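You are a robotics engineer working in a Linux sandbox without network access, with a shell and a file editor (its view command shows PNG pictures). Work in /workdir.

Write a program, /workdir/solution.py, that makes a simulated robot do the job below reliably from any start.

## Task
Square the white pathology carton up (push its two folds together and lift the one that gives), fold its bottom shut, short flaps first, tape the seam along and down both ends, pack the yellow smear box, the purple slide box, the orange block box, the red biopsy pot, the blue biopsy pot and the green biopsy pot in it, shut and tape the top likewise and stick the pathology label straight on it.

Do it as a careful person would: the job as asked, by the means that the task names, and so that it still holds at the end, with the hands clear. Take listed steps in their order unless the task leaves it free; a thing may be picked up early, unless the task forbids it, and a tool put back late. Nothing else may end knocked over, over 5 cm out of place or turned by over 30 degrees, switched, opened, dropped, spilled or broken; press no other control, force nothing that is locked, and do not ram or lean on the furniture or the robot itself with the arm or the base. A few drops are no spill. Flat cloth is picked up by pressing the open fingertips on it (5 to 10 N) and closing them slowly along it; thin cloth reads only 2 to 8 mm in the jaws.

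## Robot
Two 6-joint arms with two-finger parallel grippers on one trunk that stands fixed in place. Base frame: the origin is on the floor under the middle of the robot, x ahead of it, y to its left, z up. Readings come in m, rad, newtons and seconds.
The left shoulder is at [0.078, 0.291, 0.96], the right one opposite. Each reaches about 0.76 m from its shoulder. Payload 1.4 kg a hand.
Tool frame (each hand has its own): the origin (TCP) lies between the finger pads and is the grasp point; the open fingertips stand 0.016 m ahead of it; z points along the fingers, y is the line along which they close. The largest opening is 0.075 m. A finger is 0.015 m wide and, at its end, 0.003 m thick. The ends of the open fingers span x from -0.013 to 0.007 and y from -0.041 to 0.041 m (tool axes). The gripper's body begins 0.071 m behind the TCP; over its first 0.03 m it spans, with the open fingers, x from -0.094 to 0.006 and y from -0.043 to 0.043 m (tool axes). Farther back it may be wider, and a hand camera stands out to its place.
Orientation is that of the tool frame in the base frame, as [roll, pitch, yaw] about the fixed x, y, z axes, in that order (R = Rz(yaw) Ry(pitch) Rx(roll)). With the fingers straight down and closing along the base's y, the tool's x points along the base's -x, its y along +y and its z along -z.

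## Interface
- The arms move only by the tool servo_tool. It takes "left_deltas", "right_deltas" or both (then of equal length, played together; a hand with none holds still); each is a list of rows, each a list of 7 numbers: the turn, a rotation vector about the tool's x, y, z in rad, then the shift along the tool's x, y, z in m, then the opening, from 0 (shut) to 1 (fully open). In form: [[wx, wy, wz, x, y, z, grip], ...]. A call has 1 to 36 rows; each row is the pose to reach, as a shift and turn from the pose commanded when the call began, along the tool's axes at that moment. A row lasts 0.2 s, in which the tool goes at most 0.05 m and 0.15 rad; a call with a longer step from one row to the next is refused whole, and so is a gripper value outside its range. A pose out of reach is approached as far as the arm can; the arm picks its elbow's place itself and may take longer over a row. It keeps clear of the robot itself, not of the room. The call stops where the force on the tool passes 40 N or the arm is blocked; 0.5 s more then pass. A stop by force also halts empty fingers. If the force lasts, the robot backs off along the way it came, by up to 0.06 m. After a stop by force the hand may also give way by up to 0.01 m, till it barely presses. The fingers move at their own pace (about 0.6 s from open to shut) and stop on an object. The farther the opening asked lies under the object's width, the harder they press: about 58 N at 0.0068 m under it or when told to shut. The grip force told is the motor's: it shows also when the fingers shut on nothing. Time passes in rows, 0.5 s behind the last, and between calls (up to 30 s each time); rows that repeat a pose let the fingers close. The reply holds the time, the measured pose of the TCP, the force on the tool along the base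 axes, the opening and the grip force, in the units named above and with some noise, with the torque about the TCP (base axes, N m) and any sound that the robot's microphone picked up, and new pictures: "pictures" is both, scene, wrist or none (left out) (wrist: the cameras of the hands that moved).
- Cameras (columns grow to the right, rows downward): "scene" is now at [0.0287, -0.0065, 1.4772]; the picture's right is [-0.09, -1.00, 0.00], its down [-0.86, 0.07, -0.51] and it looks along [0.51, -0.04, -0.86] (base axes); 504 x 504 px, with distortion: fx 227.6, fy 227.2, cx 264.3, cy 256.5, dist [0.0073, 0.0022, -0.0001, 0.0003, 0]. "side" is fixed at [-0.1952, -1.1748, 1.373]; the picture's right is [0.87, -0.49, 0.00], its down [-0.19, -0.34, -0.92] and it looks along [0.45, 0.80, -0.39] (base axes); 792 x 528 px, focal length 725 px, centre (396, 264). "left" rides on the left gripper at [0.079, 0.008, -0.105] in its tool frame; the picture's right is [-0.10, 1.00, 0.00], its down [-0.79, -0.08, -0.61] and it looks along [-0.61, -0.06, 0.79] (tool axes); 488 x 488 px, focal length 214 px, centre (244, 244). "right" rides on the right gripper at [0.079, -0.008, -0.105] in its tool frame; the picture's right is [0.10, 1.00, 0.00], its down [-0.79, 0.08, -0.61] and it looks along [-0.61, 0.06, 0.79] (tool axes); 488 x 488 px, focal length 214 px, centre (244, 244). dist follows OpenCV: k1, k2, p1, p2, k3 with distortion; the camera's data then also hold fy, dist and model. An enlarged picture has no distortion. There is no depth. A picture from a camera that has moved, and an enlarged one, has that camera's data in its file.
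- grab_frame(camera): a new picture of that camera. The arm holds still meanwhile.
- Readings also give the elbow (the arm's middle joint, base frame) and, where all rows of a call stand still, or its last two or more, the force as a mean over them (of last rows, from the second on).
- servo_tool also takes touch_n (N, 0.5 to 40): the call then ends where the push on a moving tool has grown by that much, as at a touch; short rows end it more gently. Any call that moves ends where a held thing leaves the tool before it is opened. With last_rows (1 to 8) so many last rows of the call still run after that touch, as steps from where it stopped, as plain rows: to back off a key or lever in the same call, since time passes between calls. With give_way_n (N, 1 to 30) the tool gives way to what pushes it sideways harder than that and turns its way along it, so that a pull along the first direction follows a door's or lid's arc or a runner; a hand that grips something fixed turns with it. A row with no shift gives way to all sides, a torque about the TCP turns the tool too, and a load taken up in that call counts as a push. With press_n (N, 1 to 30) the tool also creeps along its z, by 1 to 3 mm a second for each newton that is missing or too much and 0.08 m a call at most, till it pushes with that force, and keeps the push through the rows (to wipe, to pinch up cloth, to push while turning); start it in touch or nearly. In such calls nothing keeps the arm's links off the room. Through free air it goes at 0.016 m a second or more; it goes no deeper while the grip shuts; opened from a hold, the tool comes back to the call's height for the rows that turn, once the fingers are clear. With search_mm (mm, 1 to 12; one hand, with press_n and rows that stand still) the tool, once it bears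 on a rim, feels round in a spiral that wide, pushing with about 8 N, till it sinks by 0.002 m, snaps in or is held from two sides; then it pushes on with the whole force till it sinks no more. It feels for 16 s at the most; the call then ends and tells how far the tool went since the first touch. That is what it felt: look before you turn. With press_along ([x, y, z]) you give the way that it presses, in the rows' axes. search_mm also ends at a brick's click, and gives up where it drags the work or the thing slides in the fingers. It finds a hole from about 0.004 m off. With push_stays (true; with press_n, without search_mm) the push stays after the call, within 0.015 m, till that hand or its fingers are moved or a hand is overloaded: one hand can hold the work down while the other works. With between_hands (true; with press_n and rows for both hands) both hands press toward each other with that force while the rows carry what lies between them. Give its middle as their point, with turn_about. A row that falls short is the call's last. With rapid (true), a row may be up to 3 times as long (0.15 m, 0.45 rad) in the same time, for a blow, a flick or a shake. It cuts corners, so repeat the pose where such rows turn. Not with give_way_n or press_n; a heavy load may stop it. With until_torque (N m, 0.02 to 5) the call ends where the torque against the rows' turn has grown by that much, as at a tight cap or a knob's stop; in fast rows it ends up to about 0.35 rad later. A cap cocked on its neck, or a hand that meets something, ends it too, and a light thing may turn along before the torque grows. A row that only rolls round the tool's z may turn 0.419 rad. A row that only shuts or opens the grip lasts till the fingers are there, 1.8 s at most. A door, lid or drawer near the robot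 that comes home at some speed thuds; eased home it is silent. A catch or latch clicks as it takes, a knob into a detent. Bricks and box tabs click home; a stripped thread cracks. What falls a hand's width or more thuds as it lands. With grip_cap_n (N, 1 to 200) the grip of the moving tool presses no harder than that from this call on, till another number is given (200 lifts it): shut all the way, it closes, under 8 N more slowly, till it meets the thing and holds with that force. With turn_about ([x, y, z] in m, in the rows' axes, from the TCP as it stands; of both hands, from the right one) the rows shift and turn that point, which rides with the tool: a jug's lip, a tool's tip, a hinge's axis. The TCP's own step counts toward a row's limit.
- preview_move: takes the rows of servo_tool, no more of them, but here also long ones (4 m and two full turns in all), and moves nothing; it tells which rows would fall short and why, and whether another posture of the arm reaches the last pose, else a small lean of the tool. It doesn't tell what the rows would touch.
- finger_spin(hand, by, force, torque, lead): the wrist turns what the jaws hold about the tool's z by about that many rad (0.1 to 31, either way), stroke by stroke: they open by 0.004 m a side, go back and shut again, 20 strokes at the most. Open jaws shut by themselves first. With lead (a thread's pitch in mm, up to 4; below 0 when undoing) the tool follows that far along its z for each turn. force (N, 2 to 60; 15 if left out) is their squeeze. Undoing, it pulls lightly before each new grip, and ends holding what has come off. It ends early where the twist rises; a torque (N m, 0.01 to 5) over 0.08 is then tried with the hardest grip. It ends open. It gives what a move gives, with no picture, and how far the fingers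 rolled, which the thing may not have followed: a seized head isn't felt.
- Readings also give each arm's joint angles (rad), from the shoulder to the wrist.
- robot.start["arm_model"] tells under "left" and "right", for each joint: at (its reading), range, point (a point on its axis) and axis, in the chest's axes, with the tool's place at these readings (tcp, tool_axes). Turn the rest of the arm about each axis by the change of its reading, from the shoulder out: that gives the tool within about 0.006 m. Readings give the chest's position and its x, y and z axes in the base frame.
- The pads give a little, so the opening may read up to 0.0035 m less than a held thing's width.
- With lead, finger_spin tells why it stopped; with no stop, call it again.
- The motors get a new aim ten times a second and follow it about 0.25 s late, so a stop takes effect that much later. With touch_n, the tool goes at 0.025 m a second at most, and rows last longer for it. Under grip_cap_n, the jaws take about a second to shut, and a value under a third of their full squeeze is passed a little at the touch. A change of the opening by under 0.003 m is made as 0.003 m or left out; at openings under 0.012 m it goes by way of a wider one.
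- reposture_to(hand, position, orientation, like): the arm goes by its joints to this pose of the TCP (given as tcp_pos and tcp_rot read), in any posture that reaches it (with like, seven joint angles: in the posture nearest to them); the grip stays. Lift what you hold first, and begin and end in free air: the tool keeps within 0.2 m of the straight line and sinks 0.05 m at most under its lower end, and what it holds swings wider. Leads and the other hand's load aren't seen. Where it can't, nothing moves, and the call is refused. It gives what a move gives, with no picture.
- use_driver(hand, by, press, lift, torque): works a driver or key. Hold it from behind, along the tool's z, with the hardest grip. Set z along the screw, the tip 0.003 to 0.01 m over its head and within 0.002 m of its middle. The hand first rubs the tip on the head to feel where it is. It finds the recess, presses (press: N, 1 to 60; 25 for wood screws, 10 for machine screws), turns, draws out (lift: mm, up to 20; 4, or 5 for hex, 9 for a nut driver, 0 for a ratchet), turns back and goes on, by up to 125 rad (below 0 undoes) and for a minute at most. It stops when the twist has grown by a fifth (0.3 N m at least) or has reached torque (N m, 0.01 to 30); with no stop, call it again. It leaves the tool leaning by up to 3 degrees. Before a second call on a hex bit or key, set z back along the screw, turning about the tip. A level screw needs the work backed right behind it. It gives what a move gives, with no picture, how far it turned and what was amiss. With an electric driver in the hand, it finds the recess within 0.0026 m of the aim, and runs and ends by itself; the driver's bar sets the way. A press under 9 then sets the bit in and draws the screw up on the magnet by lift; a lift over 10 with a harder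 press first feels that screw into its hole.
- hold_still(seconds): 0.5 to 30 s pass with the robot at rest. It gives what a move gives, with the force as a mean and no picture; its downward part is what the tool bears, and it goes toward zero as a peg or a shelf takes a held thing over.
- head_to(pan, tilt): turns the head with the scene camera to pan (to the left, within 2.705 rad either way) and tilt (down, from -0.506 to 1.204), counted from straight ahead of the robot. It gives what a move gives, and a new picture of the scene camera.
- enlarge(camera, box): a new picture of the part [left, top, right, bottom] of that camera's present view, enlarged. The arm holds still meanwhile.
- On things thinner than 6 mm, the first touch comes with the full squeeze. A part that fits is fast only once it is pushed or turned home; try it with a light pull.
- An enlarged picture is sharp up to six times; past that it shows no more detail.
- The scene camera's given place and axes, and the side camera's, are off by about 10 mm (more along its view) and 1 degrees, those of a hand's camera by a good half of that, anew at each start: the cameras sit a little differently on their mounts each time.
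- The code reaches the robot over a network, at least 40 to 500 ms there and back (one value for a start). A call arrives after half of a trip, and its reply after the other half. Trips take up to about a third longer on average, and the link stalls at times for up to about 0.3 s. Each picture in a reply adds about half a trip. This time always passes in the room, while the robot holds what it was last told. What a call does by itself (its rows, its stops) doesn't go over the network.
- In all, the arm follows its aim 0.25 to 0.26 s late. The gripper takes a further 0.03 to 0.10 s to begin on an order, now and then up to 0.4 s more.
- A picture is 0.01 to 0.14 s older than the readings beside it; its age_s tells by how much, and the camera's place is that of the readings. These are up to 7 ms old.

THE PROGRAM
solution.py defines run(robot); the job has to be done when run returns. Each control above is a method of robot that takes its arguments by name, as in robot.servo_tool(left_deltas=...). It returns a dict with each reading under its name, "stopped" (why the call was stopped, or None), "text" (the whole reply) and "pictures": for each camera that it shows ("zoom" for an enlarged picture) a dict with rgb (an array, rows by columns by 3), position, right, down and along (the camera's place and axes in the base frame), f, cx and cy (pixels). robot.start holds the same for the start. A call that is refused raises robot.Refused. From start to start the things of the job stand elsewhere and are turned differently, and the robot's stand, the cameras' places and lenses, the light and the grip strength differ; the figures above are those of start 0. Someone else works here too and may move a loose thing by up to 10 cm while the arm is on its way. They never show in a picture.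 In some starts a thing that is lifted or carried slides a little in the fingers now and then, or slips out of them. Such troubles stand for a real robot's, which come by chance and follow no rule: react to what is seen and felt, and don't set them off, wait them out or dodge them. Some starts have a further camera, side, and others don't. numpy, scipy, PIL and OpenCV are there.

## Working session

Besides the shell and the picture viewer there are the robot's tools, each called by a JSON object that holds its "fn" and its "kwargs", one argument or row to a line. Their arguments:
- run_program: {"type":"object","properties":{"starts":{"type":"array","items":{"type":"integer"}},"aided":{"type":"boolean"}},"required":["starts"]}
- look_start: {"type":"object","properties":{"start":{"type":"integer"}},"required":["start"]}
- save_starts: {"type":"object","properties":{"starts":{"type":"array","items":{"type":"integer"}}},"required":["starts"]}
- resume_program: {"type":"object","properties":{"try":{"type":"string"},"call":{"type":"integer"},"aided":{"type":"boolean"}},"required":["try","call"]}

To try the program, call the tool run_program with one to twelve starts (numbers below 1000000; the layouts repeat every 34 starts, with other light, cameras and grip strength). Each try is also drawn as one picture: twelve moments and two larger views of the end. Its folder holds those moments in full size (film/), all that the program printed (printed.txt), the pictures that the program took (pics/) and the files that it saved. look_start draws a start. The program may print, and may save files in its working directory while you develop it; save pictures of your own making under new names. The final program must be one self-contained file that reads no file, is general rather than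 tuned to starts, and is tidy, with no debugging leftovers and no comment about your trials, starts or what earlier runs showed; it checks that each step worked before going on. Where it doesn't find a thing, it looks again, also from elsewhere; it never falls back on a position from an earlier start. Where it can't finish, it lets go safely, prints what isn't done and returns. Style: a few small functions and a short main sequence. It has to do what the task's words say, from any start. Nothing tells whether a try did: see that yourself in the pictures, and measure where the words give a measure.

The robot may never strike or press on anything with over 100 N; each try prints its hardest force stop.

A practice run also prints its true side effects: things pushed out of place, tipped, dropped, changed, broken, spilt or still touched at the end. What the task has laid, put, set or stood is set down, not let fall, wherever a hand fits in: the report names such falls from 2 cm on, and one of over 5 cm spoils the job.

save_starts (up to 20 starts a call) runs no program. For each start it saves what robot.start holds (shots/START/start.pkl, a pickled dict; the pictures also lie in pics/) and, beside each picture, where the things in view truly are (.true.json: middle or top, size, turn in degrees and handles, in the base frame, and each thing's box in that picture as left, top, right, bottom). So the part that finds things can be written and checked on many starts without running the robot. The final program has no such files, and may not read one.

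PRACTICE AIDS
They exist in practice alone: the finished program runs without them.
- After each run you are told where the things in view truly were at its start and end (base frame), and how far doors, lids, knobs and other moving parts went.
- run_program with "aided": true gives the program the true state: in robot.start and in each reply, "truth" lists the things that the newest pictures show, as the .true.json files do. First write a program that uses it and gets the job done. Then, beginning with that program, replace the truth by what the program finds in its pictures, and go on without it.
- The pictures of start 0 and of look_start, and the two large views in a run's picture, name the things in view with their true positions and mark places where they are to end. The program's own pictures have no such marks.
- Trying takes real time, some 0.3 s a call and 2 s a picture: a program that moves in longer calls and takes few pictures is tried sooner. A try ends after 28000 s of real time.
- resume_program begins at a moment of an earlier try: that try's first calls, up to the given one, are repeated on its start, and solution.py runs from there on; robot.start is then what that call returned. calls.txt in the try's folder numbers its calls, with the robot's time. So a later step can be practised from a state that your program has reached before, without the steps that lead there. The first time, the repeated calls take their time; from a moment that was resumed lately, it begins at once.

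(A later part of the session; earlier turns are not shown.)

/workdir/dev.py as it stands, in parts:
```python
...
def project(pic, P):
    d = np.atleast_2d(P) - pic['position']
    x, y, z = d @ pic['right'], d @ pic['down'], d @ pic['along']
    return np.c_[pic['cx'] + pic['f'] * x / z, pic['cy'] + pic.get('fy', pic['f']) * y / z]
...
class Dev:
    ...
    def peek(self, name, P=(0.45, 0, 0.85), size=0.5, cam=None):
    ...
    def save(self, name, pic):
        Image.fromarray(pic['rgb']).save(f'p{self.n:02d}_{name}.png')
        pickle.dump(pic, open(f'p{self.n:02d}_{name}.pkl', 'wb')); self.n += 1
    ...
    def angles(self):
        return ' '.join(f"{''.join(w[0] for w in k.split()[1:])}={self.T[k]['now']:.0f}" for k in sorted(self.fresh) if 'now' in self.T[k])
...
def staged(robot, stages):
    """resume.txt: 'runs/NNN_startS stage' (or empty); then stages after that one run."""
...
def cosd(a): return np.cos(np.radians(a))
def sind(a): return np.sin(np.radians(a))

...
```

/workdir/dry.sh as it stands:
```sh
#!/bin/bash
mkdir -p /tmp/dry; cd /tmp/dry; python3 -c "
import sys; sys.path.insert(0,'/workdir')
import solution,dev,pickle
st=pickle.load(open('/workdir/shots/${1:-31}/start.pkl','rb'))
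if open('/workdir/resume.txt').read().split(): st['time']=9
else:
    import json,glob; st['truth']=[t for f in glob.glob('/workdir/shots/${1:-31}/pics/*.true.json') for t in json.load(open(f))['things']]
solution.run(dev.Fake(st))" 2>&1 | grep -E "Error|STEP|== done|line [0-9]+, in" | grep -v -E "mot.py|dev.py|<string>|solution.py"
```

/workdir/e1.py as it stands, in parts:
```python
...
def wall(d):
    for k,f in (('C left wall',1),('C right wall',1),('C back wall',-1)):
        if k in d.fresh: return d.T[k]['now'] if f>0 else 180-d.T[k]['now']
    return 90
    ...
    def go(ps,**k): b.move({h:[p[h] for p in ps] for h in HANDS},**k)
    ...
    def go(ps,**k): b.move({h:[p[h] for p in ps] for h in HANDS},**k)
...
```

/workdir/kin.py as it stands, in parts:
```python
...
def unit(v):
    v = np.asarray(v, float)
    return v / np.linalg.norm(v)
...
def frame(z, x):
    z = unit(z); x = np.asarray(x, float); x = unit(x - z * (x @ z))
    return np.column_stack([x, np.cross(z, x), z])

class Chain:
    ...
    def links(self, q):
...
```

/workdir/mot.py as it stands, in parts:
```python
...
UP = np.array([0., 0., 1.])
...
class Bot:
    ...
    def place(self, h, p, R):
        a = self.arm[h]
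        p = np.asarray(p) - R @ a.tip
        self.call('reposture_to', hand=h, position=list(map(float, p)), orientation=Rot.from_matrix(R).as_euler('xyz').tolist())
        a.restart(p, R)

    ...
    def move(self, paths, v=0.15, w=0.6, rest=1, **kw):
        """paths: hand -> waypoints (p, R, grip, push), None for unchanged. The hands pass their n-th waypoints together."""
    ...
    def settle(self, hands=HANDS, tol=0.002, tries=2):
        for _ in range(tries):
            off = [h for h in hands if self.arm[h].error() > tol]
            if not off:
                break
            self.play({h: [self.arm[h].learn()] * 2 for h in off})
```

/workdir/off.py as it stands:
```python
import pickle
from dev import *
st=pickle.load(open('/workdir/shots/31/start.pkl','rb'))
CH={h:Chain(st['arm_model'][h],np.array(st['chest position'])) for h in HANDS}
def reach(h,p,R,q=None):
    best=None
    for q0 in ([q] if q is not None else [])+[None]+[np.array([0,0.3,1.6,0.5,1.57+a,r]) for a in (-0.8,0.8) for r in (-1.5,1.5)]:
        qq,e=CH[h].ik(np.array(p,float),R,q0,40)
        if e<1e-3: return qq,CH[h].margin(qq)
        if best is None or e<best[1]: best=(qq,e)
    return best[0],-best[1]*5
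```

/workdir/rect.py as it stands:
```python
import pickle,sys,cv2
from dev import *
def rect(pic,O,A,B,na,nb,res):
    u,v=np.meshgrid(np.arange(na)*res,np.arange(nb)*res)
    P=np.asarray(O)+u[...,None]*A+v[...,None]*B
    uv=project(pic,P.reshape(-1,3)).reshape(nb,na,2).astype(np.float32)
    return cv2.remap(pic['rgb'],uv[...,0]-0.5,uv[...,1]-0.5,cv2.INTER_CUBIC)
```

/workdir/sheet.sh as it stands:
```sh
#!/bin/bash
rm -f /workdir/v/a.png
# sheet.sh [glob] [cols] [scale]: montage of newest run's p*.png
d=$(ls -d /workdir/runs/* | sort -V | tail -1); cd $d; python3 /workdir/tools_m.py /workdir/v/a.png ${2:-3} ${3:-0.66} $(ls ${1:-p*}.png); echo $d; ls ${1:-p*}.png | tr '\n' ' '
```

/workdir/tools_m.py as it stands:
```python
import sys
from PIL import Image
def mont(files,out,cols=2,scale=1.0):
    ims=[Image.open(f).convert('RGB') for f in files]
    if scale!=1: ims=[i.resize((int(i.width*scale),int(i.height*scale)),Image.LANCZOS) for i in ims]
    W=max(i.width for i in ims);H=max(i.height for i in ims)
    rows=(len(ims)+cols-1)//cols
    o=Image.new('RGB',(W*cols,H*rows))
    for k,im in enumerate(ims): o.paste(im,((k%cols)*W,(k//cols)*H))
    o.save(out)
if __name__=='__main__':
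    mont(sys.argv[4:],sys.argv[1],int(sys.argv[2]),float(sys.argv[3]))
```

{"fn": "run_program", "kwargs": {
  "starts": [9,29,2],
  "aided": true
}}

```text
start 9: the program ran to its end; ended at 90 s after 58 calls; force stops 2, the hardest at 49 N; side effects: none; picture: runs/036_start9/film.png
truly, at the start (base frame, m): white pathology carton middle [0.477, 0.031, 0.742], turned -83.0 degrees; yellow smear box middle [0.528, 0.404, 0.755], turned 158.0 degrees; white pathology carton inside top [0.433, 0.026, 0.818], turned -83.0 degrees; purple slide box middle [0.458, 0.249, 0.759], turned 159.0 degrees; orange block box middle [0.493, 0.327, 0.761], turned 152.0 degrees; red biopsy pot middle [0.372, 0.288, 0.765], turned 156.0 degrees; blue biopsy pot middle [0.407, 0.366, 0.765], turned 156.0 degrees; green biopsy pot middle [0.442, 0.443, 0.765], turned 156.0 degrees; pathology label middle [0.49, -0.513, 0.815], turned -106.0 degrees; white pathology carton left bottom flap middle [0.389, 0.056, 0.748], turned to 0.0 degrees (shut 90.0, open 0.0); white pathology carton front bottom flap middle [0.389, 0.021, 0.742], turned to 0.0 degrees (shut 90.0, open 0.0); white pathology carton back bottom flap middle [0.407, -0.128, 0.751], turned to 0.0 degrees (shut 90.0, open 0.0); white pathology carton left wall middle [0.473, 0.066, 0.748], turned to 2.0 degrees (shut 90.0, open 0.0); white pathology carton right bottom flap middle [0.415, -0.162, 0.744], turned to -0.0 degrees (shut 90.0, open 0.0); white pathology carton back wall middle [0.495, -0.118, 0.751], turned to 178.0 degrees (shut 90.0, open 0.0); white pathology carton right wall middle [0.499, -0.153, 0.744], turned to 2.0 degrees (shut 90.0, open 0.0)
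truly, at the end (base frame, m): white pathology carton middle [0.488, 0.043, 0.742], turned -85.0 degrees; yellow smear box middle [0.528, 0.404, 0.755], turned 158.0 degrees; white pathology carton inside top [0.444, 0.039, 0.818], turned -85.0 degrees; purple slide box middle [0.458, 0.249, 0.759], turned 159.0 degrees; orange block box middle [0.493, 0.327, 0.761], turned 152.0 degrees; red biopsy pot middle [0.372, 0.288, 0.765], turned 156.0 degrees; blue biopsy pot middle [0.407, 0.366, 0.765], turned 156.0 degrees; green biopsy pot middle [0.442, 0.443, 0.765], turned 156.0 degrees; pathology label middle [0.49, -0.513, 0.815], turned -106.0 degrees; white pathology carton back bottom flap middle [0.403, 0.005, 0.892], turned to 0.0 degrees (shut 90.0, open 0.0); white pathology carton back wall middle [0.491, 0.013, 0.892], turned to 101.7 degrees (shut 90.0, open 0.0); white pathology carton right bottom flap middle [0.415, -0.091, 0.817], turned to -0.0 degrees (shut 90.0, open 0.0); white pathology carton right wall middle [0.5, -0.084, 0.817], turned to 78.3 degrees (shut 90.0, open 0.0); white pathology carton back top flap middle [0.58, 0.021, 0.892], turned to 0.0 degrees (shut 90.0, open 0.0); white pathology carton left bottom flap middle [0.395, 0.132, 0.818], turned to -0.0 degrees (shut 90.0, open 0.0); white pathology carton left wall middle [0.48, 0.139, 0.818], turned to 78.3 degrees (shut 90.0, open 0.0)
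truly, parts that move: white pathology carton left bottom flap turns from 90 (shut) to 0 (open) degrees: 0 at the start, 0 to 0 on the way, -0 at the end; white pathology carton front bottom flap turns from 90 (shut) to 0 (open) degrees: 0 at the start, 0 to 0.1 on the way, 0.1 at the end; white pathology carton back bottom flap turns from 90 (shut) to 0 (open) degrees: 0 at the start, 0 to 0 on the way, 0 at the end; white pathology carton left wall turns from 90 (shut) to 0 (open) degrees: 2 at the start, 2 to 135 on the way, 78.3 at the end; white pathology carton right bottom flap turns from 90 (shut) to 0 (open) degrees: -0 at the start, -0 to -0 on the way, -0 at the end; white pathology carton back wall turns from 90 (shut) to 0 (open) degrees: 178 at the start, 45 to 178 on the way, 101.7 at the end; white pathology carton right wall turns from 90 (shut) to 0 (open) degrees: 2 at the start, 2 to 135 on the way, 78.3 at the end; white pathology carton right top flap turns from 90 (shut) to 0 (open) degrees: -0 at the start, -0 to -0 on the way, -0 at the end
140 135.0 87.9
== done square call 31 t 54.2
    sq bw=94 lbf=-0 ltf=-0 lw=86 rbf=-0 rtf=-0 rw=86 [0.49, 0.033, 0.742] -85.0 0
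    fw bw=100 lbf=-0 ltf=-0 lw=80 rbf=-0 rtf=-0 rw=80 [0.493, 0.041, 0.742] -84.0 0
== done sq5 call 41 t 68.0
at | l [317 136 870] e[0 0 0] r[0 0 0] F[0 0 0] | r [316 -66 852] e[0 0 0] r[0 0 0] F[0 0 0] stopped in row 3 (right hand): the force on the tool passed its limit at 43 N (the readings are from after the stop) (hand on the robot's body); the commanded pose is now the measured one
gripped | l [317 139 869] e[0 0 0] r[0 0 0] F[0 0 0] | r [316 -61 856] e[0 0 0] r[0 0 0] F[0 0 0] stopped in row 2 (right hand): the force on the tool passed its limit at 49 N (the readings are from after the stop) (hand on the robot's body); the commanded pose is now the measured one
[0.06, 0.0689] 0.1
weigh | l [317 139 869] e[-44 -4 1] r[0 12 0] F[57 -8 -37] | r [316 -60 852] e[-64 18 -16] r[-4 16 12] F[48 15 -32] 
weigh | l [317 139 869] e[-44 -4 21] r[0 12 0] F[72 -13 -50] | r [316 -60 852] e[-64 18 4] r[-4 16 13] F[61 23 -48] 
w [ 0.05 33.45]
bbf=0 bw=102 fbf=0 lbf=-0 lw=78 rbf=-0 rw=78 {'name': 'white pathology carton', 'centre': [0.488, 0.043, 0.742], 'size': [0.22, 0.101, 0.004], 'yaw': -85.0, 'tilt': 0, 'foot_top_z': [0.74, 0.743]}
turned | l [302 106 1041] e[17 -5 27] r[-7 1 -4] F[-5 -7 -28] | r [297 -88 992] e[12 22 -22] r[-5 4 14] F[8 0 18] 
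bbf=0 bw=102 fbf=0 lbf=-0 lw=78 rbf=-0 rw=78 {'name': 'white pathology carton', 'centre': [0.488, 0.043, 0.742], 'size': [0.22, 0.101, 0.004], 'yaw': -85.0, 'tilt': 0, 'foot_top_z': [0.74, 0.743]}
level | l [433 105 1004] e[33 -6 20] r[-5 -3 -2] F[-1 -4 -10] | r [426 -70 952] e[26 41 -33] r[-6 0 14] F[4 -6 9] 
bbf=0 btf=0 bw=102 lbf=-0 lw=78 rbf=-0 rw=78 {'name': 'white pathology carton', 'centre': [0.488, 0.043, 0.742], 'size': [0.22, 0.101, 0.004], 'yaw': -85.0, 'tilt': 0, 'foot_top_z': [0.74, 0.743]}
bbf=0 btf=0 bw=102 lbf=-0 lw=78 rbf=-0 rw=78 {'name': 'white pathology carton', 'centre': [0.488, 0.043, 0.742], 'size': [0.22, 0.101, 0.004], 'yaw': -85.0, 'tilt': 0, 'foot_top_z': [0.74, 0.743]}
== done stand call 58 t 90.2

start 29: the program ran to its end; ended at 106 s after 61 calls; force stops 0; side effects: none; picture: runs/036_start29/film.png
truly, at the start (base frame, m): white pathology carton middle [0.508, 0.015, 0.742], turned -85.0 degrees; yellow smear box middle [0.425, 0.199, 0.755], turned 9.0 degrees; white pathology carton inside top [0.464, 0.011, 0.818], turned -85.0 degrees; purple slide box middle [0.403, 0.367, 0.759], turned 10.0 degrees; orange block box middle [0.414, 0.283, 0.761], turned 4.0 degrees; red biopsy pot middle [0.497, 0.379, 0.765], turned 7.0 degrees; blue biopsy pot middle [0.509, 0.295, 0.765], turned 7.0 degrees; green biopsy pot middle [0.52, 0.211, 0.765], turned 7.0 degrees; pathology label middle [0.537, -0.508, 0.815], turned -103.0 degrees; white pathology carton back bottom flap middle [0.432, -0.142, 0.751], turned to 0.0 degrees (shut 90.0, open 0.0); white pathology carton right bottom flap middle [0.439, -0.177, 0.744], turned to -0.0 degrees (shut 90.0, open 0.0); white pathology carton front bottom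 flap middle [0.42, 0.007, 0.742], turned to 0.0 degrees (shut 90.0, open 0.0); white pathology carton left bottom flap middle [0.42, 0.042, 0.748], turned to 0.0 degrees (shut 90.0, open 0.0); white pathology carton back wall middle [0.521, -0.135, 0.751], turned to 178.0 degrees (shut 90.0, open 0.0); white pathology carton right wall middle [0.524, -0.17, 0.744], turned to 2.0 degrees (shut 90.0, open 0.0); white pathology carton left wall middle [0.505, 0.05, 0.748], turned to 2.0 degrees (shut 90.0, open 0.0)
truly, at the end (base frame, m): white pathology carton middle [0.517, 0.041, 0.742], turned -78.0 degrees; yellow smear box middle [0.424, 0.203, 0.755], turned 9.0 degrees; white pathology carton inside top [0.473, 0.032, 0.818], turned -78.0 degrees; purple slide box middle [0.402, 0.371, 0.759], turned 10.0 degrees; orange block box middle [0.413, 0.287, 0.761], turned 3.0 degrees; red biopsy pot middle [0.496, 0.384, 0.765], turned 7.0 degrees; blue biopsy pot middle [0.507, 0.299, 0.765], turned 7.0 degrees; green biopsy pot middle [0.518, 0.219, 0.765], turned 9.0 degrees; pathology label middle [0.537, -0.508, 0.815], turned -103.0 degrees; white pathology carton back bottom flap middle [0.442, -0.035, 0.884], turned to -0.4 degrees (shut 90.0, open 0.0); white pathology carton back wall middle [0.529, -0.017, 0.883], turned to 113.2 degrees (shut 90.0, open 0.0); white pathology carton right bottom flap middle [0.462, -0.115, 0.812], turned to 0.0 degrees (shut 90.0, open 0.0); white pathology carton right wall middle [0.546, -0.097, 0.812], turned to 66.8 degrees (shut 90.0, open 0.0); white pathology carton left bottom flap middle [0.417, 0.103, 0.813], turned to 0.8 degrees (shut 90.0, open 0.0); white pathology carton back top flap middle [0.616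, 0.001, 0.883], turned to 0.0 degrees (shut 90.0, open 0.0); white pathology carton left wall middle [0.5, 0.121, 0.813], turned to 66.8 degrees (shut 90.0, open 0.0)
truly, parts that move: white pathology carton back bottom flap turns from 90 (shut) to 0 (open) degrees: 0 at the start, -0.4 to 0.3 on the way, -0.4 at the end; white pathology carton right bottom flap turns from 90 (shut) to 0 (open) degrees: -0 at the start, -0 to -0 on the way, 0 at the end; white pathology carton front bottom flap turns from 90 (shut) to 0 (open) degrees: 0 at the start, 0 to 0.3 on the way, 0.3 at the end; white pathology carton left bottom flap turns from 90 (shut) to 0 (open) degrees: 0 at the start, -0.1 to 0.8 on the way, 0.8 at the end; white pathology carton back wall turns from 90 (shut) to 0 (open) degrees: 178 at the start, 45 to 178 on the way, 113.2 at the end; white pathology carton right wall turns from 90 (shut) to 0 (open) degrees: 2 at the start, 2 to 135 on the way, 66.8 at the end; white pathology carton left wall turns from 90 (shut) to 0 (open) degrees: 2 at the start, 2 to 135 on the way, 66.8 at the end; white pathology carton back top flap turns from 90 (shut) to 0 (open) degrees: 0 at the start, 0 to 0 on the way, 0 at the end
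140 135.0 82.2
== done square call 32 t 58.2
    sq bw=98 lbf=1 ltf=-0 lw=82 rbf=-0 rtf=-0 rw=82 [0.506, 0.02, 0.742] -84.0 0
    fw bw=114 lbf=1 ltf=-0 lw=66 rbf=-0 rtf=-0 rw=66 [0.512, 0.032, 0.753] -80.0 6
== done sq5 call 42 t 72.5
at | l [353 135 862] e[-10 -3 44] r[-1 12 0] F[37 -13 -14] | r [367 -96 834] e[-23 -14 16] r[-7 11 1] F[35 15 -18] 
gripped | l [352 138 860] e[-12 0 42] r[0 12 0] F[37 -13 -14] | r [368 -96 835] e[-23 -15 17] r[-7 10 1] F[35 15 -18] 
[0.0, 0.0] 0.0
weigh | l [366 144 916] e[2 5 47] r[1 11 1] F[20 -14 1] | r [392 -82 913] e[2 -1 45] r[-3 6 0] F[26 14 -9] 
weigh | l [357 143 894] e[-7 5 45] r[1 12 0] F[30 -14 -7] | r [378 -90 879] e[-12 -9 31] r[-5 8 0] F[32 15 -15] 
w [-1.25 -0.45]
bbf=-0 bw=113 fbf=0 lbf=1 lw=67 rbf=0 rw=67 {'name': 'white pathology carton', 'centre': [0.516, 0.041, 0.742], 'size': [0.22, 0.101, 0.004], 'yaw': -78.0, 'tilt': 0, 'foot_top_z': [0.74, 0.743]}
turned | l [332 128 1031] e[48 17 17] r[0 -3 -3] F[-7 -12 -15] | r [340 -97 1022] e[56 13 8] r[-2 -7 3] F[-4 3 -1] 
bbf=-0 bw=113 fbf=0 lbf=1 lw=67 rbf=0 rw=67 {'name': 'white pathology carton', 'centre': [0.517, 0.041, 0.742], 'size': [0.22, 0.101, 0.004], 'yaw': -78.0, 'tilt': 0, 'foot_top_z': [0.74, 0.743]}
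level | l [461 119 1006] e[61 9 22] r[-2 -5 -2] F[-2 -9 -5] | r [459 -100 999] e[59 10 15] r[-2 -6 1] F[0 4 0] 
bbf=-0 btf=0 bw=113 lbf=1 lw=67 rbf=0 rw=67 {'name': 'white pathology carton', 'centre': [0.517, 0.041, 0.742], 'size': [0.22, 0.101, 0.004], 'yaw': -78.0, 'tilt': 0, 'foot_top_z': [0.74, 0.743]}
bbf=-0 btf=0 bw=113 lbf=1 lw=67 rbf=0 rw=67 {'name': 'white pathology carton', 'centre': [0.517, 0.041, 0.742], 'size': [0.22, 0.101, 0.004], 'yaw': -78.0, 'tilt': 0, 'foot_top_z': [0.74, 0.743]}
== done stand call 61 t 106.0

start 2: the program ran to its end; ended at 93 s after 63 calls; force stops 3, the hardest at 67 N; side effects: none; picture: runs/036_start2/film.png
truly, at the start (base frame, m): white pathology carton middle [0.47, 0.022, 0.742], turned -79.0 degrees; yellow smear box middle [0.437, 0.246, 0.755], turned 28.0 degrees; white pathology carton inside top [0.426, 0.013, 0.818], turned -79.0 degrees; purple slide box middle [0.362, 0.398, 0.759], turned 29.0 degrees; orange block box middle [0.399, 0.322, 0.761], turned 22.0 degrees; red biopsy pot middle [0.447, 0.44, 0.765], turned 26.0 degrees; blue biopsy pot middle [0.484, 0.364, 0.765], turned 26.0 degrees; green biopsy pot middle [0.522, 0.288, 0.765], turned 26.0 degrees; pathology label middle [0.455, -0.513, 0.815], turned -99.0 degrees; white pathology carton left bottom flap middle [0.379, 0.04, 0.748], turned to 0.0 degrees (shut 90.0, open 0.0); white pathology carton front bottom flap middle [0.383, 0.004, 0.742], turned to 0.0 degrees (shut 90.0, open 0.0); specimen tray middle [0.435, 0.34, 0.746], turned 26.0 degrees; white pathology carton back bottom flap middle [0.412, -0.143, 0.751], turned to 0.0 degrees (shut 90.0, open 0.0); white pathology carton left wall middle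 [0.463, 0.056, 0.748], turned to 2.0 degrees (shut 90.0, open 0.0); white pathology carton right bottom flap middle [0.423, -0.176, 0.744], turned to -0.0 degrees (shut 90.0, open 0.0); white pathology carton back wall middle [0.499, -0.125, 0.751], turned to 178.0 degrees (shut 90.0, open 0.0)
truly, at the end (base frame, m): white pathology carton middle [0.473, 0.003, 0.742], turned -78.0 degrees; yellow smear box middle [0.437, 0.246, 0.755], turned 28.0 degrees; white pathology carton inside top [0.429, -0.006, 0.819], turned -78.0 degrees; purple slide box middle [0.362, 0.398, 0.759], turned 29.0 degrees; orange block box middle [0.399, 0.322, 0.761], turned 22.0 degrees; red biopsy pot middle [0.447, 0.44, 0.765], turned 26.0 degrees; blue biopsy pot middle [0.484, 0.364, 0.765], turned 26.0 degrees; green biopsy pot middle [0.522, 0.288, 0.765], turned 26.0 degrees; pathology label middle [0.455, -0.513, 0.815], turned -99.0 degrees; white pathology carton left bottom flap middle [0.382, 0.02, 0.748], turned to 0.0 degrees (shut 90.0, open 0.0); white pathology carton back bottom flap middle [0.417, -0.162, 0.751], turned to 0.0 degrees (shut 90.0, open 0.0); white pathology carton left wall middle [0.465, 0.037, 0.748], turned to 2.0 degrees (shut 90.0, open 0.0); white pathology carton front bottom flap middle [0.386, -0.015, 0.742], turned to -0.0 degrees (shut 90.0, open 0.0); white pathology carton back wall middle [0.504, -0.144, 0.751], turned to 178.0 degrees (shut 90.0, open 0.0); white pathology carton right bottom flap middle [0.428, -0.195, 0.744], turned to 0.0 degrees (shut 90.0, open 0.0); white pathology carton left top flap middle [0.548, 0.055, 0.748], turned to 0.0 degrees (shut 90.0, open 0.0)
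truly, parts that move: white pathology carton left bottom flap turns from 90 (shut) to 0 (open) degrees: 0 at the start, 0 to 0 on the way, 0 at the end; white pathology carton front bottom flap turns from 90 (shut) to 0 (open) degrees: 0 at the start, 0 to 0 on the way, -0 at the end; white pathology carton back bottom flap turns from 90 (shut) to 0 (open) degrees: 0 at the start, 0 to 0 on the way, 0 at the end; white pathology carton left wall turns from 90 (shut) to 0 (open) degrees: 2 at the start, 2 to 2 on the way, 2 at the end; white pathology carton right bottom flap turns from 90 (shut) to 0 (open) degrees: -0 at the start, -0 to -0 on the way, 0 at the end; white pathology carton back wall turns from 90 (shut) to 0 (open) degrees: 178 at the start, 178 to 178 on the way, 178 at the end; white pathology carton right top flap turns from 90 (shut) to 0 (open) degrees: -0 at the start, -0 to -0 on the way, 0 at the end; white pathology carton back top flap turns from 90 (shut) to 0 (open) degrees: 0 at the start, 0 to 0 on the way, 0 at the end
140 2.0 2.0
== done square call 36 t 58.8
    sq bbf=0 btf=0 bw=178 lbf=0 lw=2 rbf=0 rtf=0 [0.473, 0.003, 0.742] -78.0 0
    fw bbf=0 btf=0 bw=178 ltf=0 lw=2 rbf=0 rtf=0 [0.473, 0.003, 0.742] -78.0 0
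== done sq5 call 46 t 72.1
at | l [283 68 880] e[0 0 0] r[0 0 0] F[0 0 0] | r [306 -137 850] e[0 0 0] r[0 0 0] F[0 0 0] stopped in row 2 (right hand): the force on the tool passed its limit at 67 N (the readings are from after the stop) (hand on the robot's body); the commanded pose is now the measured one
gripped | l [284 70 881] e[0 0 0] r[0 0 0] F[0 0 0] | r [307 -138 852] e[0 0 0] r[0 0 0] F[0 0 0] stopped in row 2 (right hand): the force on the tool passed its limit at 62 N (the readings are from after the stop) (hand on the robot's body); the commanded pose is now the measured one
[0.0629, 0.0693] 0.1
weigh | l [283 74 878] e[-51 -13 10] r[-4 11 0] F[47 -7 -31] | r [307 -138 852] e[-74 -8 -16] r[-9 16 7] F[109 38 -110] 
weigh | l [283 74 878] e[0 0 0] r[0 0 0] F[0 0 0] | r [306 -137 852] e[0 0 0] r[0 0 0] F[0 0 0] stopped in row 1 (right hand): the arm was blocked (hand on the robot's body); the commanded pose is now the measured one
w [1.75 1.55]
bbf=0 bw=178 fbf=-0 lbf=0 ltf=0 lw=2 rbf=0 {'name': 'white pathology carton', 'centre': [0.473, 0.003, 0.742], 'size': [0.22, 0.101, 0.004], 'yaw': -78.0, 'tilt': 0, 'foot_top_z': [0.74, 0.744]}
turned | l [284 79 873] e[-1 -31 -141] r[5 -53 11] F[82 40 -145] | r [308 -139 843] e[23 -29 -171] r[2 -44 20] F[-26 -16 -37] 
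bbf=0 bw=178 fbf=-0 lbf=0 ltf=0 lw=2 rbf=0 {'name': 'white pathology carton', 'centre': [0.473, 0.003, 0.742], 'size': [0.22, 0.101, 0.004], 'yaw': -78.0, 'tilt': 0, 'foot_top_z': [0.74, 0.744]}
level | l [416 114 960] e[16 3 -25] r[3 -1 1] F[-3 -1 8] | r [420 -120 956] e[20 -9 -29] r[-4 -1 0] F[-3 2 10] 
bbf=0 bw=178 fbf=-0 lbf=0 ltf=0 lw=2 rbf=0 {'name': 'white pathology carton', 'centre': [0.473, 0.003, 0.742], 'size': [0.22, 0.101, 0.004], 'yaw': -78.0, 'tilt': 0, 'foot_top_z': [0.74, 0.744]}
bbf=0 bw=178 fbf=-0 lbf=0 ltf=0 lw=2 rbf=0 {'name': 'white pathology carton', 'centre': [0.473, 0.003, 0.742], 'size': [0.22, 0.101, 0.004], 'yaw': -78.0, 'tilt': 0, 'foot_top_z': [0.74, 0.744]}
== done stand call 63 t 92.8
```

```bash
cd /workdir
cat > /tmp/p.py <<'EOF'
import sys; sys.path.insert(0,'/workdir')
from rect import *
ims=[]
for s in (31,23,9):
    pic=pickle.load(open(f'shots/{s}/start.pkl','rb'))['pictures']['side']
    im=np.clip(pic['rgb']*1.5,0,255).astype(np.uint8).copy()
    x0,x1,y,z0,z1=-0.13,0.15,0.40,0.82,0.893
    P=np.array([[x,yy,z] for x in (x0,x1) for yy in (-y,y) for z in (z0,z1)]); uv=project(pic,P)
    for i in range(8):
        for j in range(i):
            if bin(i^j).count('1')==1: cv2.line(im,tuple(uv[i].round().astype(int)),tuple(uv[j].round().astype(int)),(255,0,0),1)
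    ims.append(im)
Image.fromarray(np.hstack(ims[:2])).save('v/a.png')
st=pickle.load(open('shots/31/start.pkl','rb')); print(np.array(st['arm_model']['left']['point']))
EOF
python3 /tmp/p.py
```

```text
[[ 0.06   0.3   -0.041]
 [ 0.08   0.298  0.   ]
 [ 0.08   0.298  0.   ]
 [ 0.127  0.294  0.26 ]
 [ 0.376  0.27   0.234]
 [ 0.416  0.267  0.161]
 [ 0.378  0.27   0.125]]
```

View /workdir/v/a.png

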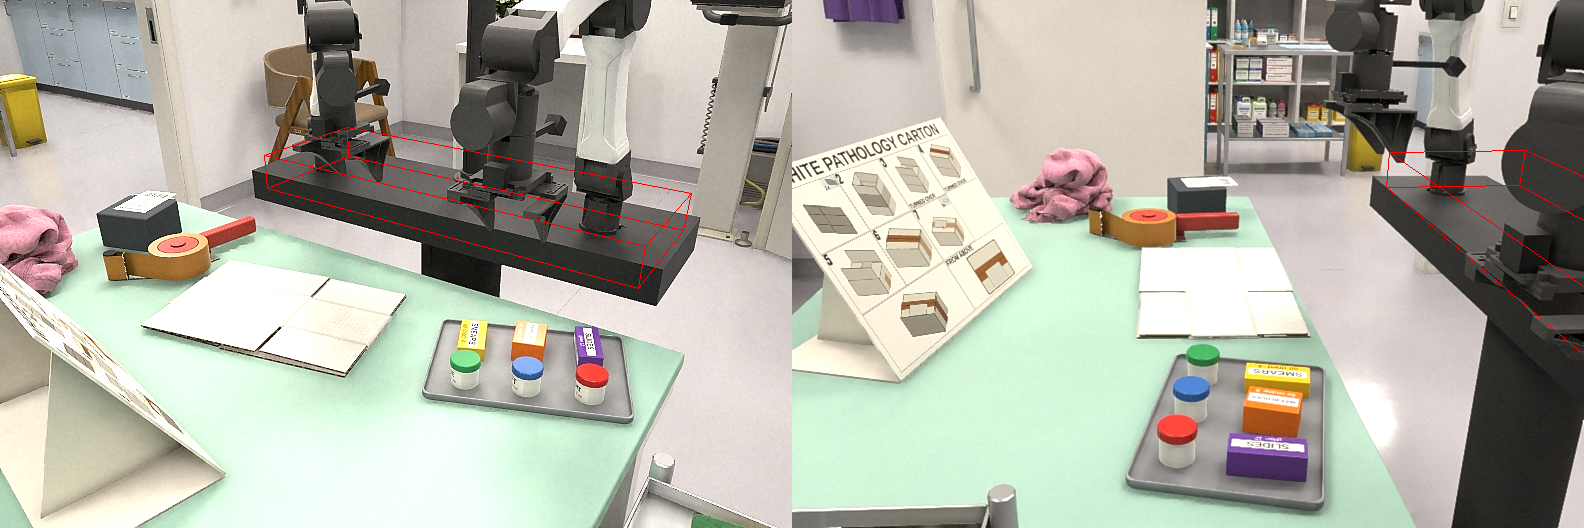

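```bash
cd /workdir && cat > /tmp/p.py <<'EOF'
import sys; sys.path.insert(0,'/workdir')
from rect import *
def ray(pic,u,v): return np.array(pic['position']),unit(np.array(pic['along'])+(u-pic['cx'])/pic['f']*np.array(pic['right'])+(v-pic['cy'])/pic['f']*np.array(pic['down']))
def tri(rs):
    A=sum(np.eye(3)-np.outer(d,d) for o,d in rs); return np.linalg.solve(A,sum((np.eye(3)-np.outer(d,d))@o for o,d in rs))
P={s:pickle.load(open(f'shots/{s}/start.pkl','rb'))['pictures']['side'] for s in (31,23,0)}
print(tri([ray(P[31],252,168),ray(P[23],580,176),ray(P[0],355,394)]),tri([ray(P[31],254,197),ray(P[23],578,209),ray(P[0],353,428)]))
for s,u,v in ((31,660,277),(31,701,217),(0,185,432)):
    o,d=ray(P[s],u,v); print(o+d*(0.86-o[2])/d[2])
EOF
python3 /tmp/p.py
```

```text
[ 0.159 -0.439  0.845] [ 0.163 -0.429  0.781]
[0.174 0.434 0.86 ]
[-0.107  0.429  0.86 ]
[-0.064 -0.436  0.86 ]
```

```bash
cd /workdir && cat >> e2.py <<'EOF'
def qpose(M,H,psi,s=1,r=0.056):
    X,Y,Z=M.T; z=sind(psi)*Y-cosd(psi)*Z
    return H-r*z,frame(z,s*X)
def qtest(b,d,S):
    M,c=S['M'],S['c']; X,Y,Z=M.T; h='right'; a=b.arm[h]; a.tip=np.zeros(3)
    b.place('left',[0.3,0.45,1.0],Rz(20)@Ry(-15)@DOWN)
    H=c-0.0505*Y+0.0765*Z
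    def rep(tag):
        d.st(tag,[h]); d.peek(tag,H+0.05*Y,0.6); print('   ',d.angles(),d.T['C']['centre'],d.T['C']['yaw'],d.T['C']['tilt'])
    p,R=qpose(M,H,55)
    b.place(h,p-0.05*Y+0.08*UP,R)
    b.move({h:[(p-0.05*Y-0.025*UP,R,1)]}); b.settle([h]); b.move({h:[(p-0.025*UP,),(p,)]},v=0.06); rep('open')
    b.go(h,g=0,rest=7,grip_cap_n=20); rep('shut'); print(a.width,b.last['right_grip_force'])
    f=[]
    for dz in (0.05,0.10,0.15,0.12):
        b.go(h,p+dz*UP,v=0.05,rest=3); f.append(a.force[2])
        if dz!=0.12: rep(f'up{dz}')
    print(f)
    b.go(h,*qpose(M,H+0.15*UP,5),rest=5); rep('pitch5')
    S['H']=H+0.15*UP
EOF
echo -n "runs/021_start31 square" > resume.txt; cat > solution.py <<'EOF'
import sys; sys.path.insert(0,'/workdir')
from e2 import *
def run(robot): staged(robot,[square,qtest])
EOF
./dry.sh
```

```text
  File "/workdir/e2.py", line 129, in qtest
    raise ValueError(f'{self.name} cannot reach {np.round(p, 3)} {np.round(q, 2)} {miss:.3f}')
ValueError: right cannot reach [ 0.366 -0.043  1.087] [ 0.86  0.5   0.79  1.54  1.76 -0.92] 0.023
```

```bash
cd /workdir && sed -i 's/qpose(M,H+0.15\*UP,5)/qpose(M,H+0.12*UP-0.04*Y,15)/; s/pitch5/pitch15/' e2.py && ./dry.sh
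```

```text
== done qtest call 43 t 55.2
```

{"fn": "resume_program", "kwargs": {
  "try": "runs/021_start31",
  "call": 27,
  "aided": true
}}

```text
start 31: the program ran to its end; ended at 86 s after 18 calls; force stops 0; side effects: lab carton back bottom is still touched; picture: runs/037_start31/film.png
truly, at the start (base frame, m): white pathology carton middle [0.418, -0.034, 0.742], turned -77.0 degrees; yellow smear box middle [0.347, 0.215, 0.755], turned 24.0 degrees; white pathology carton inside top [0.375, -0.044, 0.818], turned -77.0 degrees; purple slide box middle [0.283, 0.373, 0.759], turned 25.0 degrees; orange block box middle [0.315, 0.294, 0.761], turned 18.0 degrees; red biopsy pot middle [0.371, 0.408, 0.765], turned 22.0 degrees; blue biopsy pot middle [0.403, 0.33, 0.765], turned 22.0 degrees; green biopsy pot middle [0.435, 0.251, 0.765], turned 22.0 degrees; pathology label middle [0.34, -0.571, 0.815], turned -72.0 degrees; specimen tray middle [0.352, 0.309, 0.746], turned 22.0 degrees; white pathology carton left bottom flap middle [0.328, -0.019, 0.748], turned to 0.0 degrees (shut 90.0, open 0.0); white pathology carton front bottom flap middle [0.332, -0.054, 0.742], turned to 0.0 degrees (shut 90.0, open 0.0); white pathology carton left wall middle [0.41, 0.0, 0.748], turned to 2.0 degrees (shut 90.0, open 0.0); white pathology carton back bottom flap middle [0.366, -0.2, 0.751], turned to 0.0 degrees (shut 90.0, open 0.0); white pathology carton back wall middle [0.453, -0.18, 0.751], turned to 178.0 degrees (shut 90.0, open 0.0); white pathology carton left top flap middle [0.493, 0.02, 0.748], turned to 0.0 degrees (shut 90.0, open 0.0)
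truly, at the end (base frame, m): white pathology carton middle [0.205, -0.054, 0.898], turned -81.0 degrees; yellow smear box middle [0.347, 0.215, 0.755], turned 24.0 degrees; white pathology carton inside top [0.263, -0.042, 0.964], turned -81.0 degrees; purple slide box middle [0.283, 0.373, 0.759], turned 25.0 degrees; orange block box middle [0.315, 0.294, 0.761], turned 18.0 degrees; red biopsy pot middle [0.371, 0.408, 0.765], turned 22.0 degrees; blue biopsy pot middle [0.403, 0.33, 0.765], turned 22.0 degrees; green biopsy pot middle [0.435, 0.251, 0.765], turned 22.0 degrees; pathology label middle [0.34, -0.571, 0.815], turned -72.0 degrees; white pathology carton back bottom flap middle [0.326, -0.05, 1.031], turned to -4.5 degrees (shut 90.0, open 0.0); white pathology carton back wall middle [0.351, -0.05, 0.946], turned to 98.0 degrees (shut 90.0, open 0.0); white pathology carton right bottom flap middle [0.269, -0.164, 1.007], turned to -0.0 degrees (shut 90.0, open 0.0); white pathology carton left bottom flap middle [0.234, 0.057, 0.999], turned to 0.0 degrees (shut 90.0, open 0.0); white pathology carton front bottom flap middle [0.177, -0.056, 0.983], turned to 0.0 degrees (shut 90.0, open 0.0); white pathology carton right wall middle [0.296, -0.162, 0.926], turned to 82.0 degrees (shut 90.0, open 0.0); white pathology carton left wall middle [0.26, 0.058, 0.918], turned to 82.0 degrees (shut 90.0, open 0.0)
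truly, parts that move: white pathology carton left bottom flap turns from 90 (shut) to 0 (open) degrees: 0 at the start, 0 to 0 on the way, 0 at the end; white pathology carton front bottom flap turns from 90 (shut) to 0 (open) degrees: 0 at the start, 0 to 0 on the way, 0 at the end; white pathology carton left wall turns from 90 (shut) to 0 (open) degrees: 2 at the start, 2 to 86.3 on the way, 82 at the end; white pathology carton back bottom flap turns from 90 (shut) to 0 (open) degrees: 0 at the start, -13.7 to 0 on the way, -4.5 at the end; white pathology carton back wall turns from 90 (shut) to 0 (open) degrees: 178 at the start, 93.7 to 178 on the way, 98 at the end; white pathology carton left top flap turns from 90 (shut) to 0 (open) degrees: 0 at the start, 0 to 0 on the way, 0 at the end; white pathology carton right wall turns from 90 (shut) to 0 (open) degrees: 86.3 at the start, 82 to 86.3 on the way, 82 at the end; white pathology carton right bottom flap turns from 90 (shut) to 0 (open) degrees: -0 at the start, -0 to -0 on the way, -0 at the end
open | r [333 -49 925] e[-3 0 -2] r[1 0 0] F[1 0 -1] 
    bbf=0 btf=0 bw=94 fbf=0 lbf=0 lw=86 rbf=-0 rw=86 [0.428, -0.025, 0.742] -79.0 0
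shut | r [334 -48 930] e[-1 1 4] r[0 -1 0] F[2 0 -2] 
    bbf=-11 btf=0 bw=95 fbf=0 lbf=0 lw=85 rbf=-0 rw=85 [0.432, -0.022, 0.746] -80.0 5
0.0107 17.4
up0.05 | r [337 -45 982] e[1 4 5] r[1 -1 0] F[0 -1 -2] 
    bbf=-14 bw=98 fbf=0 lbf=0 lw=82 rbf=-0 rw=82 [0.388, -0.021, 0.776] -82.0 19
up0.1 | r [333 -50 1018] e[-2 -1 -8] r[-1 1 1] F[-1 -1 1] 
    bbf=-4 bw=98 fbf=0 lbf=0 lw=82 rbf=-0 rw=82 [0.342, -0.037, 0.813] -80.0 33
up0.15 | r [334 -50 1068] e[-2 -1 -8] r[-1 1 1] F[-1 -1 1] 
    bbf=-4 bw=98 fbf=0 lbf=0 lw=82 rbf=-0 rw=82 [0.341, -0.038, 0.862] -80.0 33
[np.float64(-4.6), np.float64(-6.9), np.float64(-6.7), np.float64(3.0)]
pitch15 | r [325 -49 1065] e[-3 2 -3] r[0 0 0] F[0 -1 0] 
    bbf=-4 bw=98 fbf=0 lbf=0 lw=82 rbf=-0 rw=82 [0.205, -0.054, 0.898] -81.0 72
== done qtest call 45 t 85.8
```

```bash
cd /workdir; ./sheet.sh "p0[0145]*" 2 0.7
```

```text
/workdir/runs/037_start31
p00_open.png p01_shut.png p04_up0.15.png p05_pitch15.png 
```

View /workdir/v/a.png

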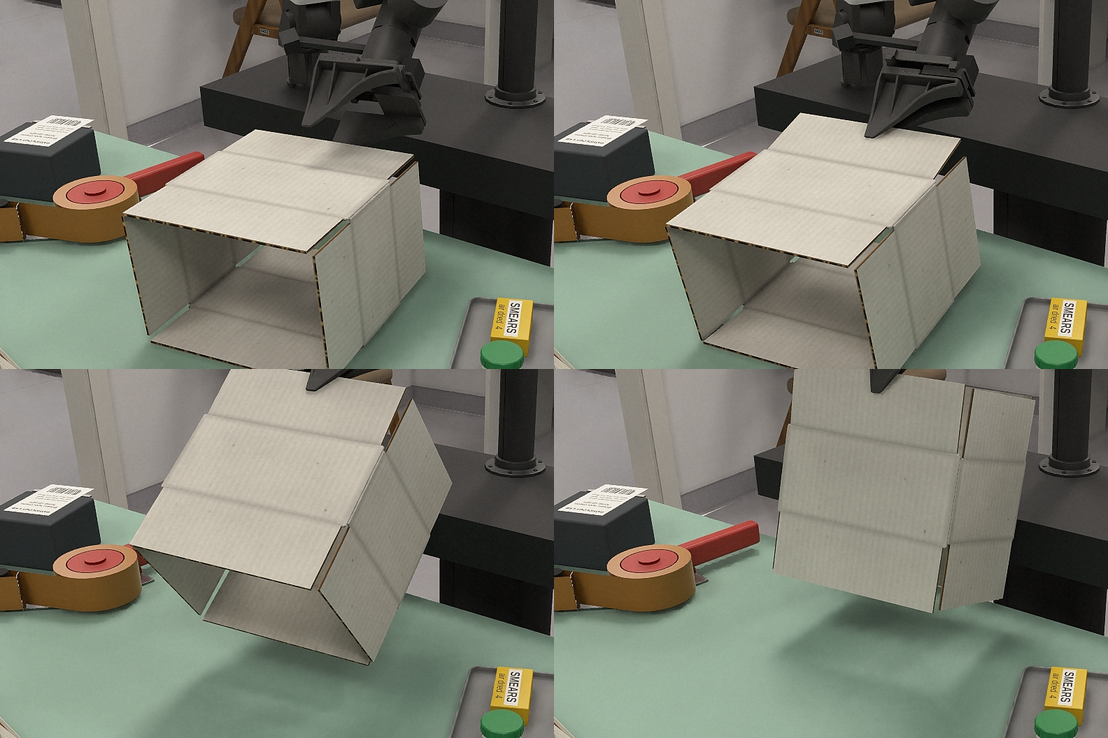

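```bash
cd /workdir && cat > /tmp/r.py <<'EOF'
import sys; sys.path.insert(0,'/workdir')
from off import *
T=np.diag([1.,-1,-1]); ROLLER=np.array([.2345-.04,-.034,0])
def gunpose(xc,yc,th,y,z,phi):
    M=Rz(th); X,Y,Z=M.T
    G=np.column_stack([-Z,-Y,-X])@Rz(-phi)
    return np.array([xc,yc,0])+y*Y+z*Z-G@ROLLER,G@T
print(gunpose(.45,0,0,.1245,.8,80)[0])
def plat(p,R,q):
    pts=CH['right'].links(q)[2]; P=np.vstack([pts[3:],p+R@[.085,0,-.108]])
    d=np.maximum(np.abs(P-[0.03,0,0.8175])-[.13,.435,.0325],0); return (np.linalg.norm(d,axis=1)-[.05,.05,.05,.02]).min()
for th in (0,15,30,45):
  for yc in (0.05,0,-0.05,-0.1):
    row=[]
    for xc in (0.36,0.40,0.44,0.48,0.52):
        m=9;pl=9;w=None
        for top in (0.923,0.85):
            q=None
            for k,(y,z,phi) in enumerate([(-.1245,-.05,0),(-.1245,.03,0),(0,.0125,30),(.1245,.0125,60),(.1245,-.05,75)]):
                p,R=gunpose(xc,yc,th,y,top+z,phi); q,mm=reach('right',p,R,q)
                if mm<m: m,w=mm,k
                pl=min(pl,plat(p,R,q))
        row.append(f'{m:5.2f}/{w}/{pl*100:3.0f}')
    print(th,yc,row)
EOF
python3 /tmp/r.py
```

```text
[ 0.45  -0.073  0.8  ]
0 0.05 ['-0.87/4/ -5', '-0.72/4/ -3', '-0.53/4/  1', '-0.34/4/  5', '-0.15/4/  9']
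0 0 ['-1.41/4/ -5', '-1.18/4/ -3', '-0.88/4/ -2', '-0.59/4/  3', '-0.34/4/  8']
0 -0.05 ['-1.74/4/ -5', '-1.57/4/ -4', '-1.31/4/ -2', '-0.88/4/  1', '-0.53/4/  6']
0 -0.1 ['-1.50/4/ -5', '-1.86/4/ -5', '-1.58/4/ -2', '-1.15/4/ -2', '-0.70/4/  5']
15 0.05 ['-1.21/4/ -3', '-0.89/4/ -2', '-0.59/4/  3', '-0.33/4/  7', '-0.11/4/ 11']
15 0 ['-1.60/4/ -4', '-1.33/4/ -2', '-0.88/4/  1', '-0.53/4/  6', '-0.26/4/ 11']
15 -0.05 ['-1.88/4/ -5', '-1.58/4/ -2', '-1.15/4/ -2', '-0.70/4/  5', '-0.38/4/ 10']
15 -0.1 ['-2.27/4/ -5', '-1.65/4/ -3', '-1.31/4/ -2', '-0.80/4/  4', '-0.45/4/ 10']
30 0.05 ['-1.10/4/ -3', '-0.71/4/  2', '-0.42/4/  7', '-0.17/4/ 12', ' 0.03/4/ 16']
30 0 ['-1.46/4/ -1', '-0.96/4/  0', '-0.58/4/  6', '-0.29/4/ 11', '-0.06/4/ 15']
30 -0.05 ['-1.55/4/ -2', '-1.11/4/ -2', '-0.68/4/  5', '-0.37/4/ 10', '-0.12/4/ 15']
30 -0.1 ['-1.52/4/ -3', '-1.12/4/ -2', '-0.70/4/  5', '-0.40/4/ 10', '-0.15/4/ 15']
45 0.05 ['-0.67/4/  3', '-0.38/4/  8', '-0.15/4/ 12', ' 0.04/4/ 16', ' 0.17/4/ 20']
45 0 ['-0.83/4/  2', '-0.50/4/  7', '-0.24/4/ 12', '-0.03/4/ 16', ' 0.12/4/ 20']
45 -0.05 ['-0.89/4/  1', '-0.55/4/  7', '-0.29/4/ 12', '-0.07/4/ 16', ' 0.09/4/ 20']
45 -0.1 ['-0.84/4/  1', '-0.54/4/  7', '-0.29/4/ 12', '-0.09/4/ 16', ' 0.08/4/ 20']
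```

```bash
cd /workdir && sed -i 's/@Rz(-phi)/@Rz(phi)/; s/for th in (0,15,30,45)/for th in (-15,0,15,30,45)/' /tmp/r.py && python3 /tmp/r.py
```

```text
[0.45  0.31  0.867]
-15 0.05 ['-0.67/4/  4', '-0.73/4/  6', '-0.81/4/  8', '-0.86/4/ 10', '-0.96/4/ 12']
-15 0 ['-0.48/4/  4', '-0.54/4/  6', '-0.59/4/  9', '-0.68/4/ 11', '-0.78/4/ 13']
-15 -0.05 ['-0.27/4/  5', '-0.33/4/  7', '-0.41/4/ 10', '-0.49/4/ 12', '-0.59/4/ 14']
-15 -0.1 ['-0.07/4/  6', '-0.13/4/  8', '-0.22/4/ 11', '-0.31/4/ 13', '-0.40/4/ 16']
0 0.05 ['-0.44/4/  1', '-0.49/4/  2', '-0.53/4/  3', '-0.57/4/  5', '-0.65/4/  8']
0 0 ['-0.23/4/  1', '-0.27/4/  2', '-0.33/4/  4', '-0.40/4/  6', '-0.46/4/  9']
0 -0.05 ['-0.02/4/ -0', '-0.08/4/  2', '-0.11/4/  4', '-0.19/4/  7', '-0.24/4/ 10']
0 -0.1 [' 0.02/0/ -0', ' 0.12/0/  2', ' 0.25/0/  5', ' 0.39/0/  8', '-0.07/4/ 11']
15 0.05 ['-0.17/4/ -0', '-0.19/4/  0', '-0.21/4/  0', '-0.25/4/  2', '-0.29/4/  4']
15 0 [' 0.21/0/ -1', ' 0.34/0/ -1', ' 0.32/4/ -0', '-0.05/4/  2', '-0.10/4/  4']
15 -0.05 [' 0.15/0/ -1', ' 0.28/0/ -1', ' 0.42/0/ -0', ' 0.48/0/  2', ' 0.52/0/  4']
15 -0.1 [' 0.13/0/ -1', ' 0.26/0/ -1', ' 0.40/0/ -0', ' 0.48/0/  1', ' 0.52/0/  4']
30 0.05 [' 0.43/0/ -1', ' 0.48/0/ -1', ' 0.52/0/ -1', ' 0.57/0/ -1', ' 0.63/0/  0']
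30 0 [' 0.35/0/ -1', ' 0.47/0/ -1', ' 0.50/0/ -1', ' 0.55/0/ -1', ' 0.61/0/  0']
30 -0.05 [' 0.31/0/ -1', ' 0.35/4/ -1', ' 0.37/4/ -1', ' 0.39/4/ -1', ' 0.43/4/ -0']
30 -0.1 [' 0.19/4/ -1', ' 0.19/4/ -1', ' 0.20/4/ -1', ' 0.23/4/ -1', ' 0.26/4/ -0']
45 0.05 [' 0.40/4/ -1', ' 0.39/4/ -1', ' 0.39/4/ -1', ' 0.40/4/ -1', ' 0.42/4/ -1']
45 0 [' 0.24/4/ -1', ' 0.22/4/ -1', ' 0.22/4/ -1', ' 0.23/4/ -1', ' 0.26/4/ -1']
45 -0.05 [' 0.08/4/ -1', ' 0.06/4/ -1', ' 0.06/4/ -1', ' 0.08/4/ -1', ' 0.10/4/ -1']
45 -0.1 ['-0.10/4/ -1', '-0.13/4/ -2', '-0.14/4/ -2', '-0.12/4/ -1', '-0.08/4/ -1']
```

```bash
cd /workdir && cat > e3.py <<'EOF'
from e2 import *
TABLE=0.74
PARK={'left':([0.3,0.42,1.0],Rz(10)@Ry(-15)@DOWN),'right':([0.3,-0.42,1.0],Rz(-10)@Ry(-15)@DOWN)}
def park(b,h):
    b.arm[h].tip=np.zeros(3); b.place(h,*PARK[h])
def rep(d,tag,P,size=0.55,hands=()):
    if hands: d.st(tag,hands)
    d.peek(tag,P,size); t=d.T['C']; print('   ',tag,d.angles(),*((t['centre'],t['yaw'],t['tilt']) if 'C' in d.fresh else ()))
def boxpose(d):
    """standing carton from the truth of its end walls"""
    k=[n for n in ('C left wall','C right wall','C back wall') if n in d.fresh]
    print('   walls',{n[2:4]:d.T[n]['centre'] for n in k})
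def stand(b,d,S):
    M,c=S['M'],S['c']; X,Y,Z=M.T; h='right'; a=b.arm[h]; a.tip=np.zeros(3)
    park(b,'left')
    H=c-0.0505*Y+0.0765*Z
    p,R=qpose(M,H,55)
    b.place(h,p-0.05*Y+0.08*UP,R)
    b.move({h:[(p-0.05*Y-0.025*UP,R,1)]}); b.settle([h]); b.move({h:[(p-0.025*UP,),(p,)]},v=0.06)
    b.go(h,g=0,rest=7,grip_cap_n=20)
    M1=Rz(-90+20); c1=np.array([0.44,0.0,TABLE]); Y1=M1[:,1]; psi=20; r=0.068
    def Hat(dl): return c1-0.0765*Y1+(0.153*cosd(dl)-0.177*sind(dl))*Y1+(0.177*cosd(dl)+0.153*sind(dl))*UP
    b.move({h:[(p+0.11*UP,),qpose(M1,Hat(psi+3)+0.03*UP,psi,r=r)]},v=0.12); rep(d,'over',c1+0.13*UP,hands=[h])
    b.move({h:[qpose(M1,Hat(dl),psi+(psi-dl)*0.25,r=r) for dl in (psi+3,15,8,0)]},v=0.05); rep(d,'down',c1+0.13*UP,hands=[h])
    b.go(h,g=0.5,rest=4,grip_cap_n=200); b.go(h,a.p-0.06*a.R[:,2]); rep(d,'free',c1+0.13*UP); boxpose(d)
    S['B']=Rz(20); S['o']=c1
EOF
cat > solution.py <<'EOF'
import sys; sys.path.insert(0,'/workdir')
from e3 import *
def run(robot): staged(robot,[square,stand])
EOF
./dry.sh
```

```text
== done stand call 39 t 55.2
```

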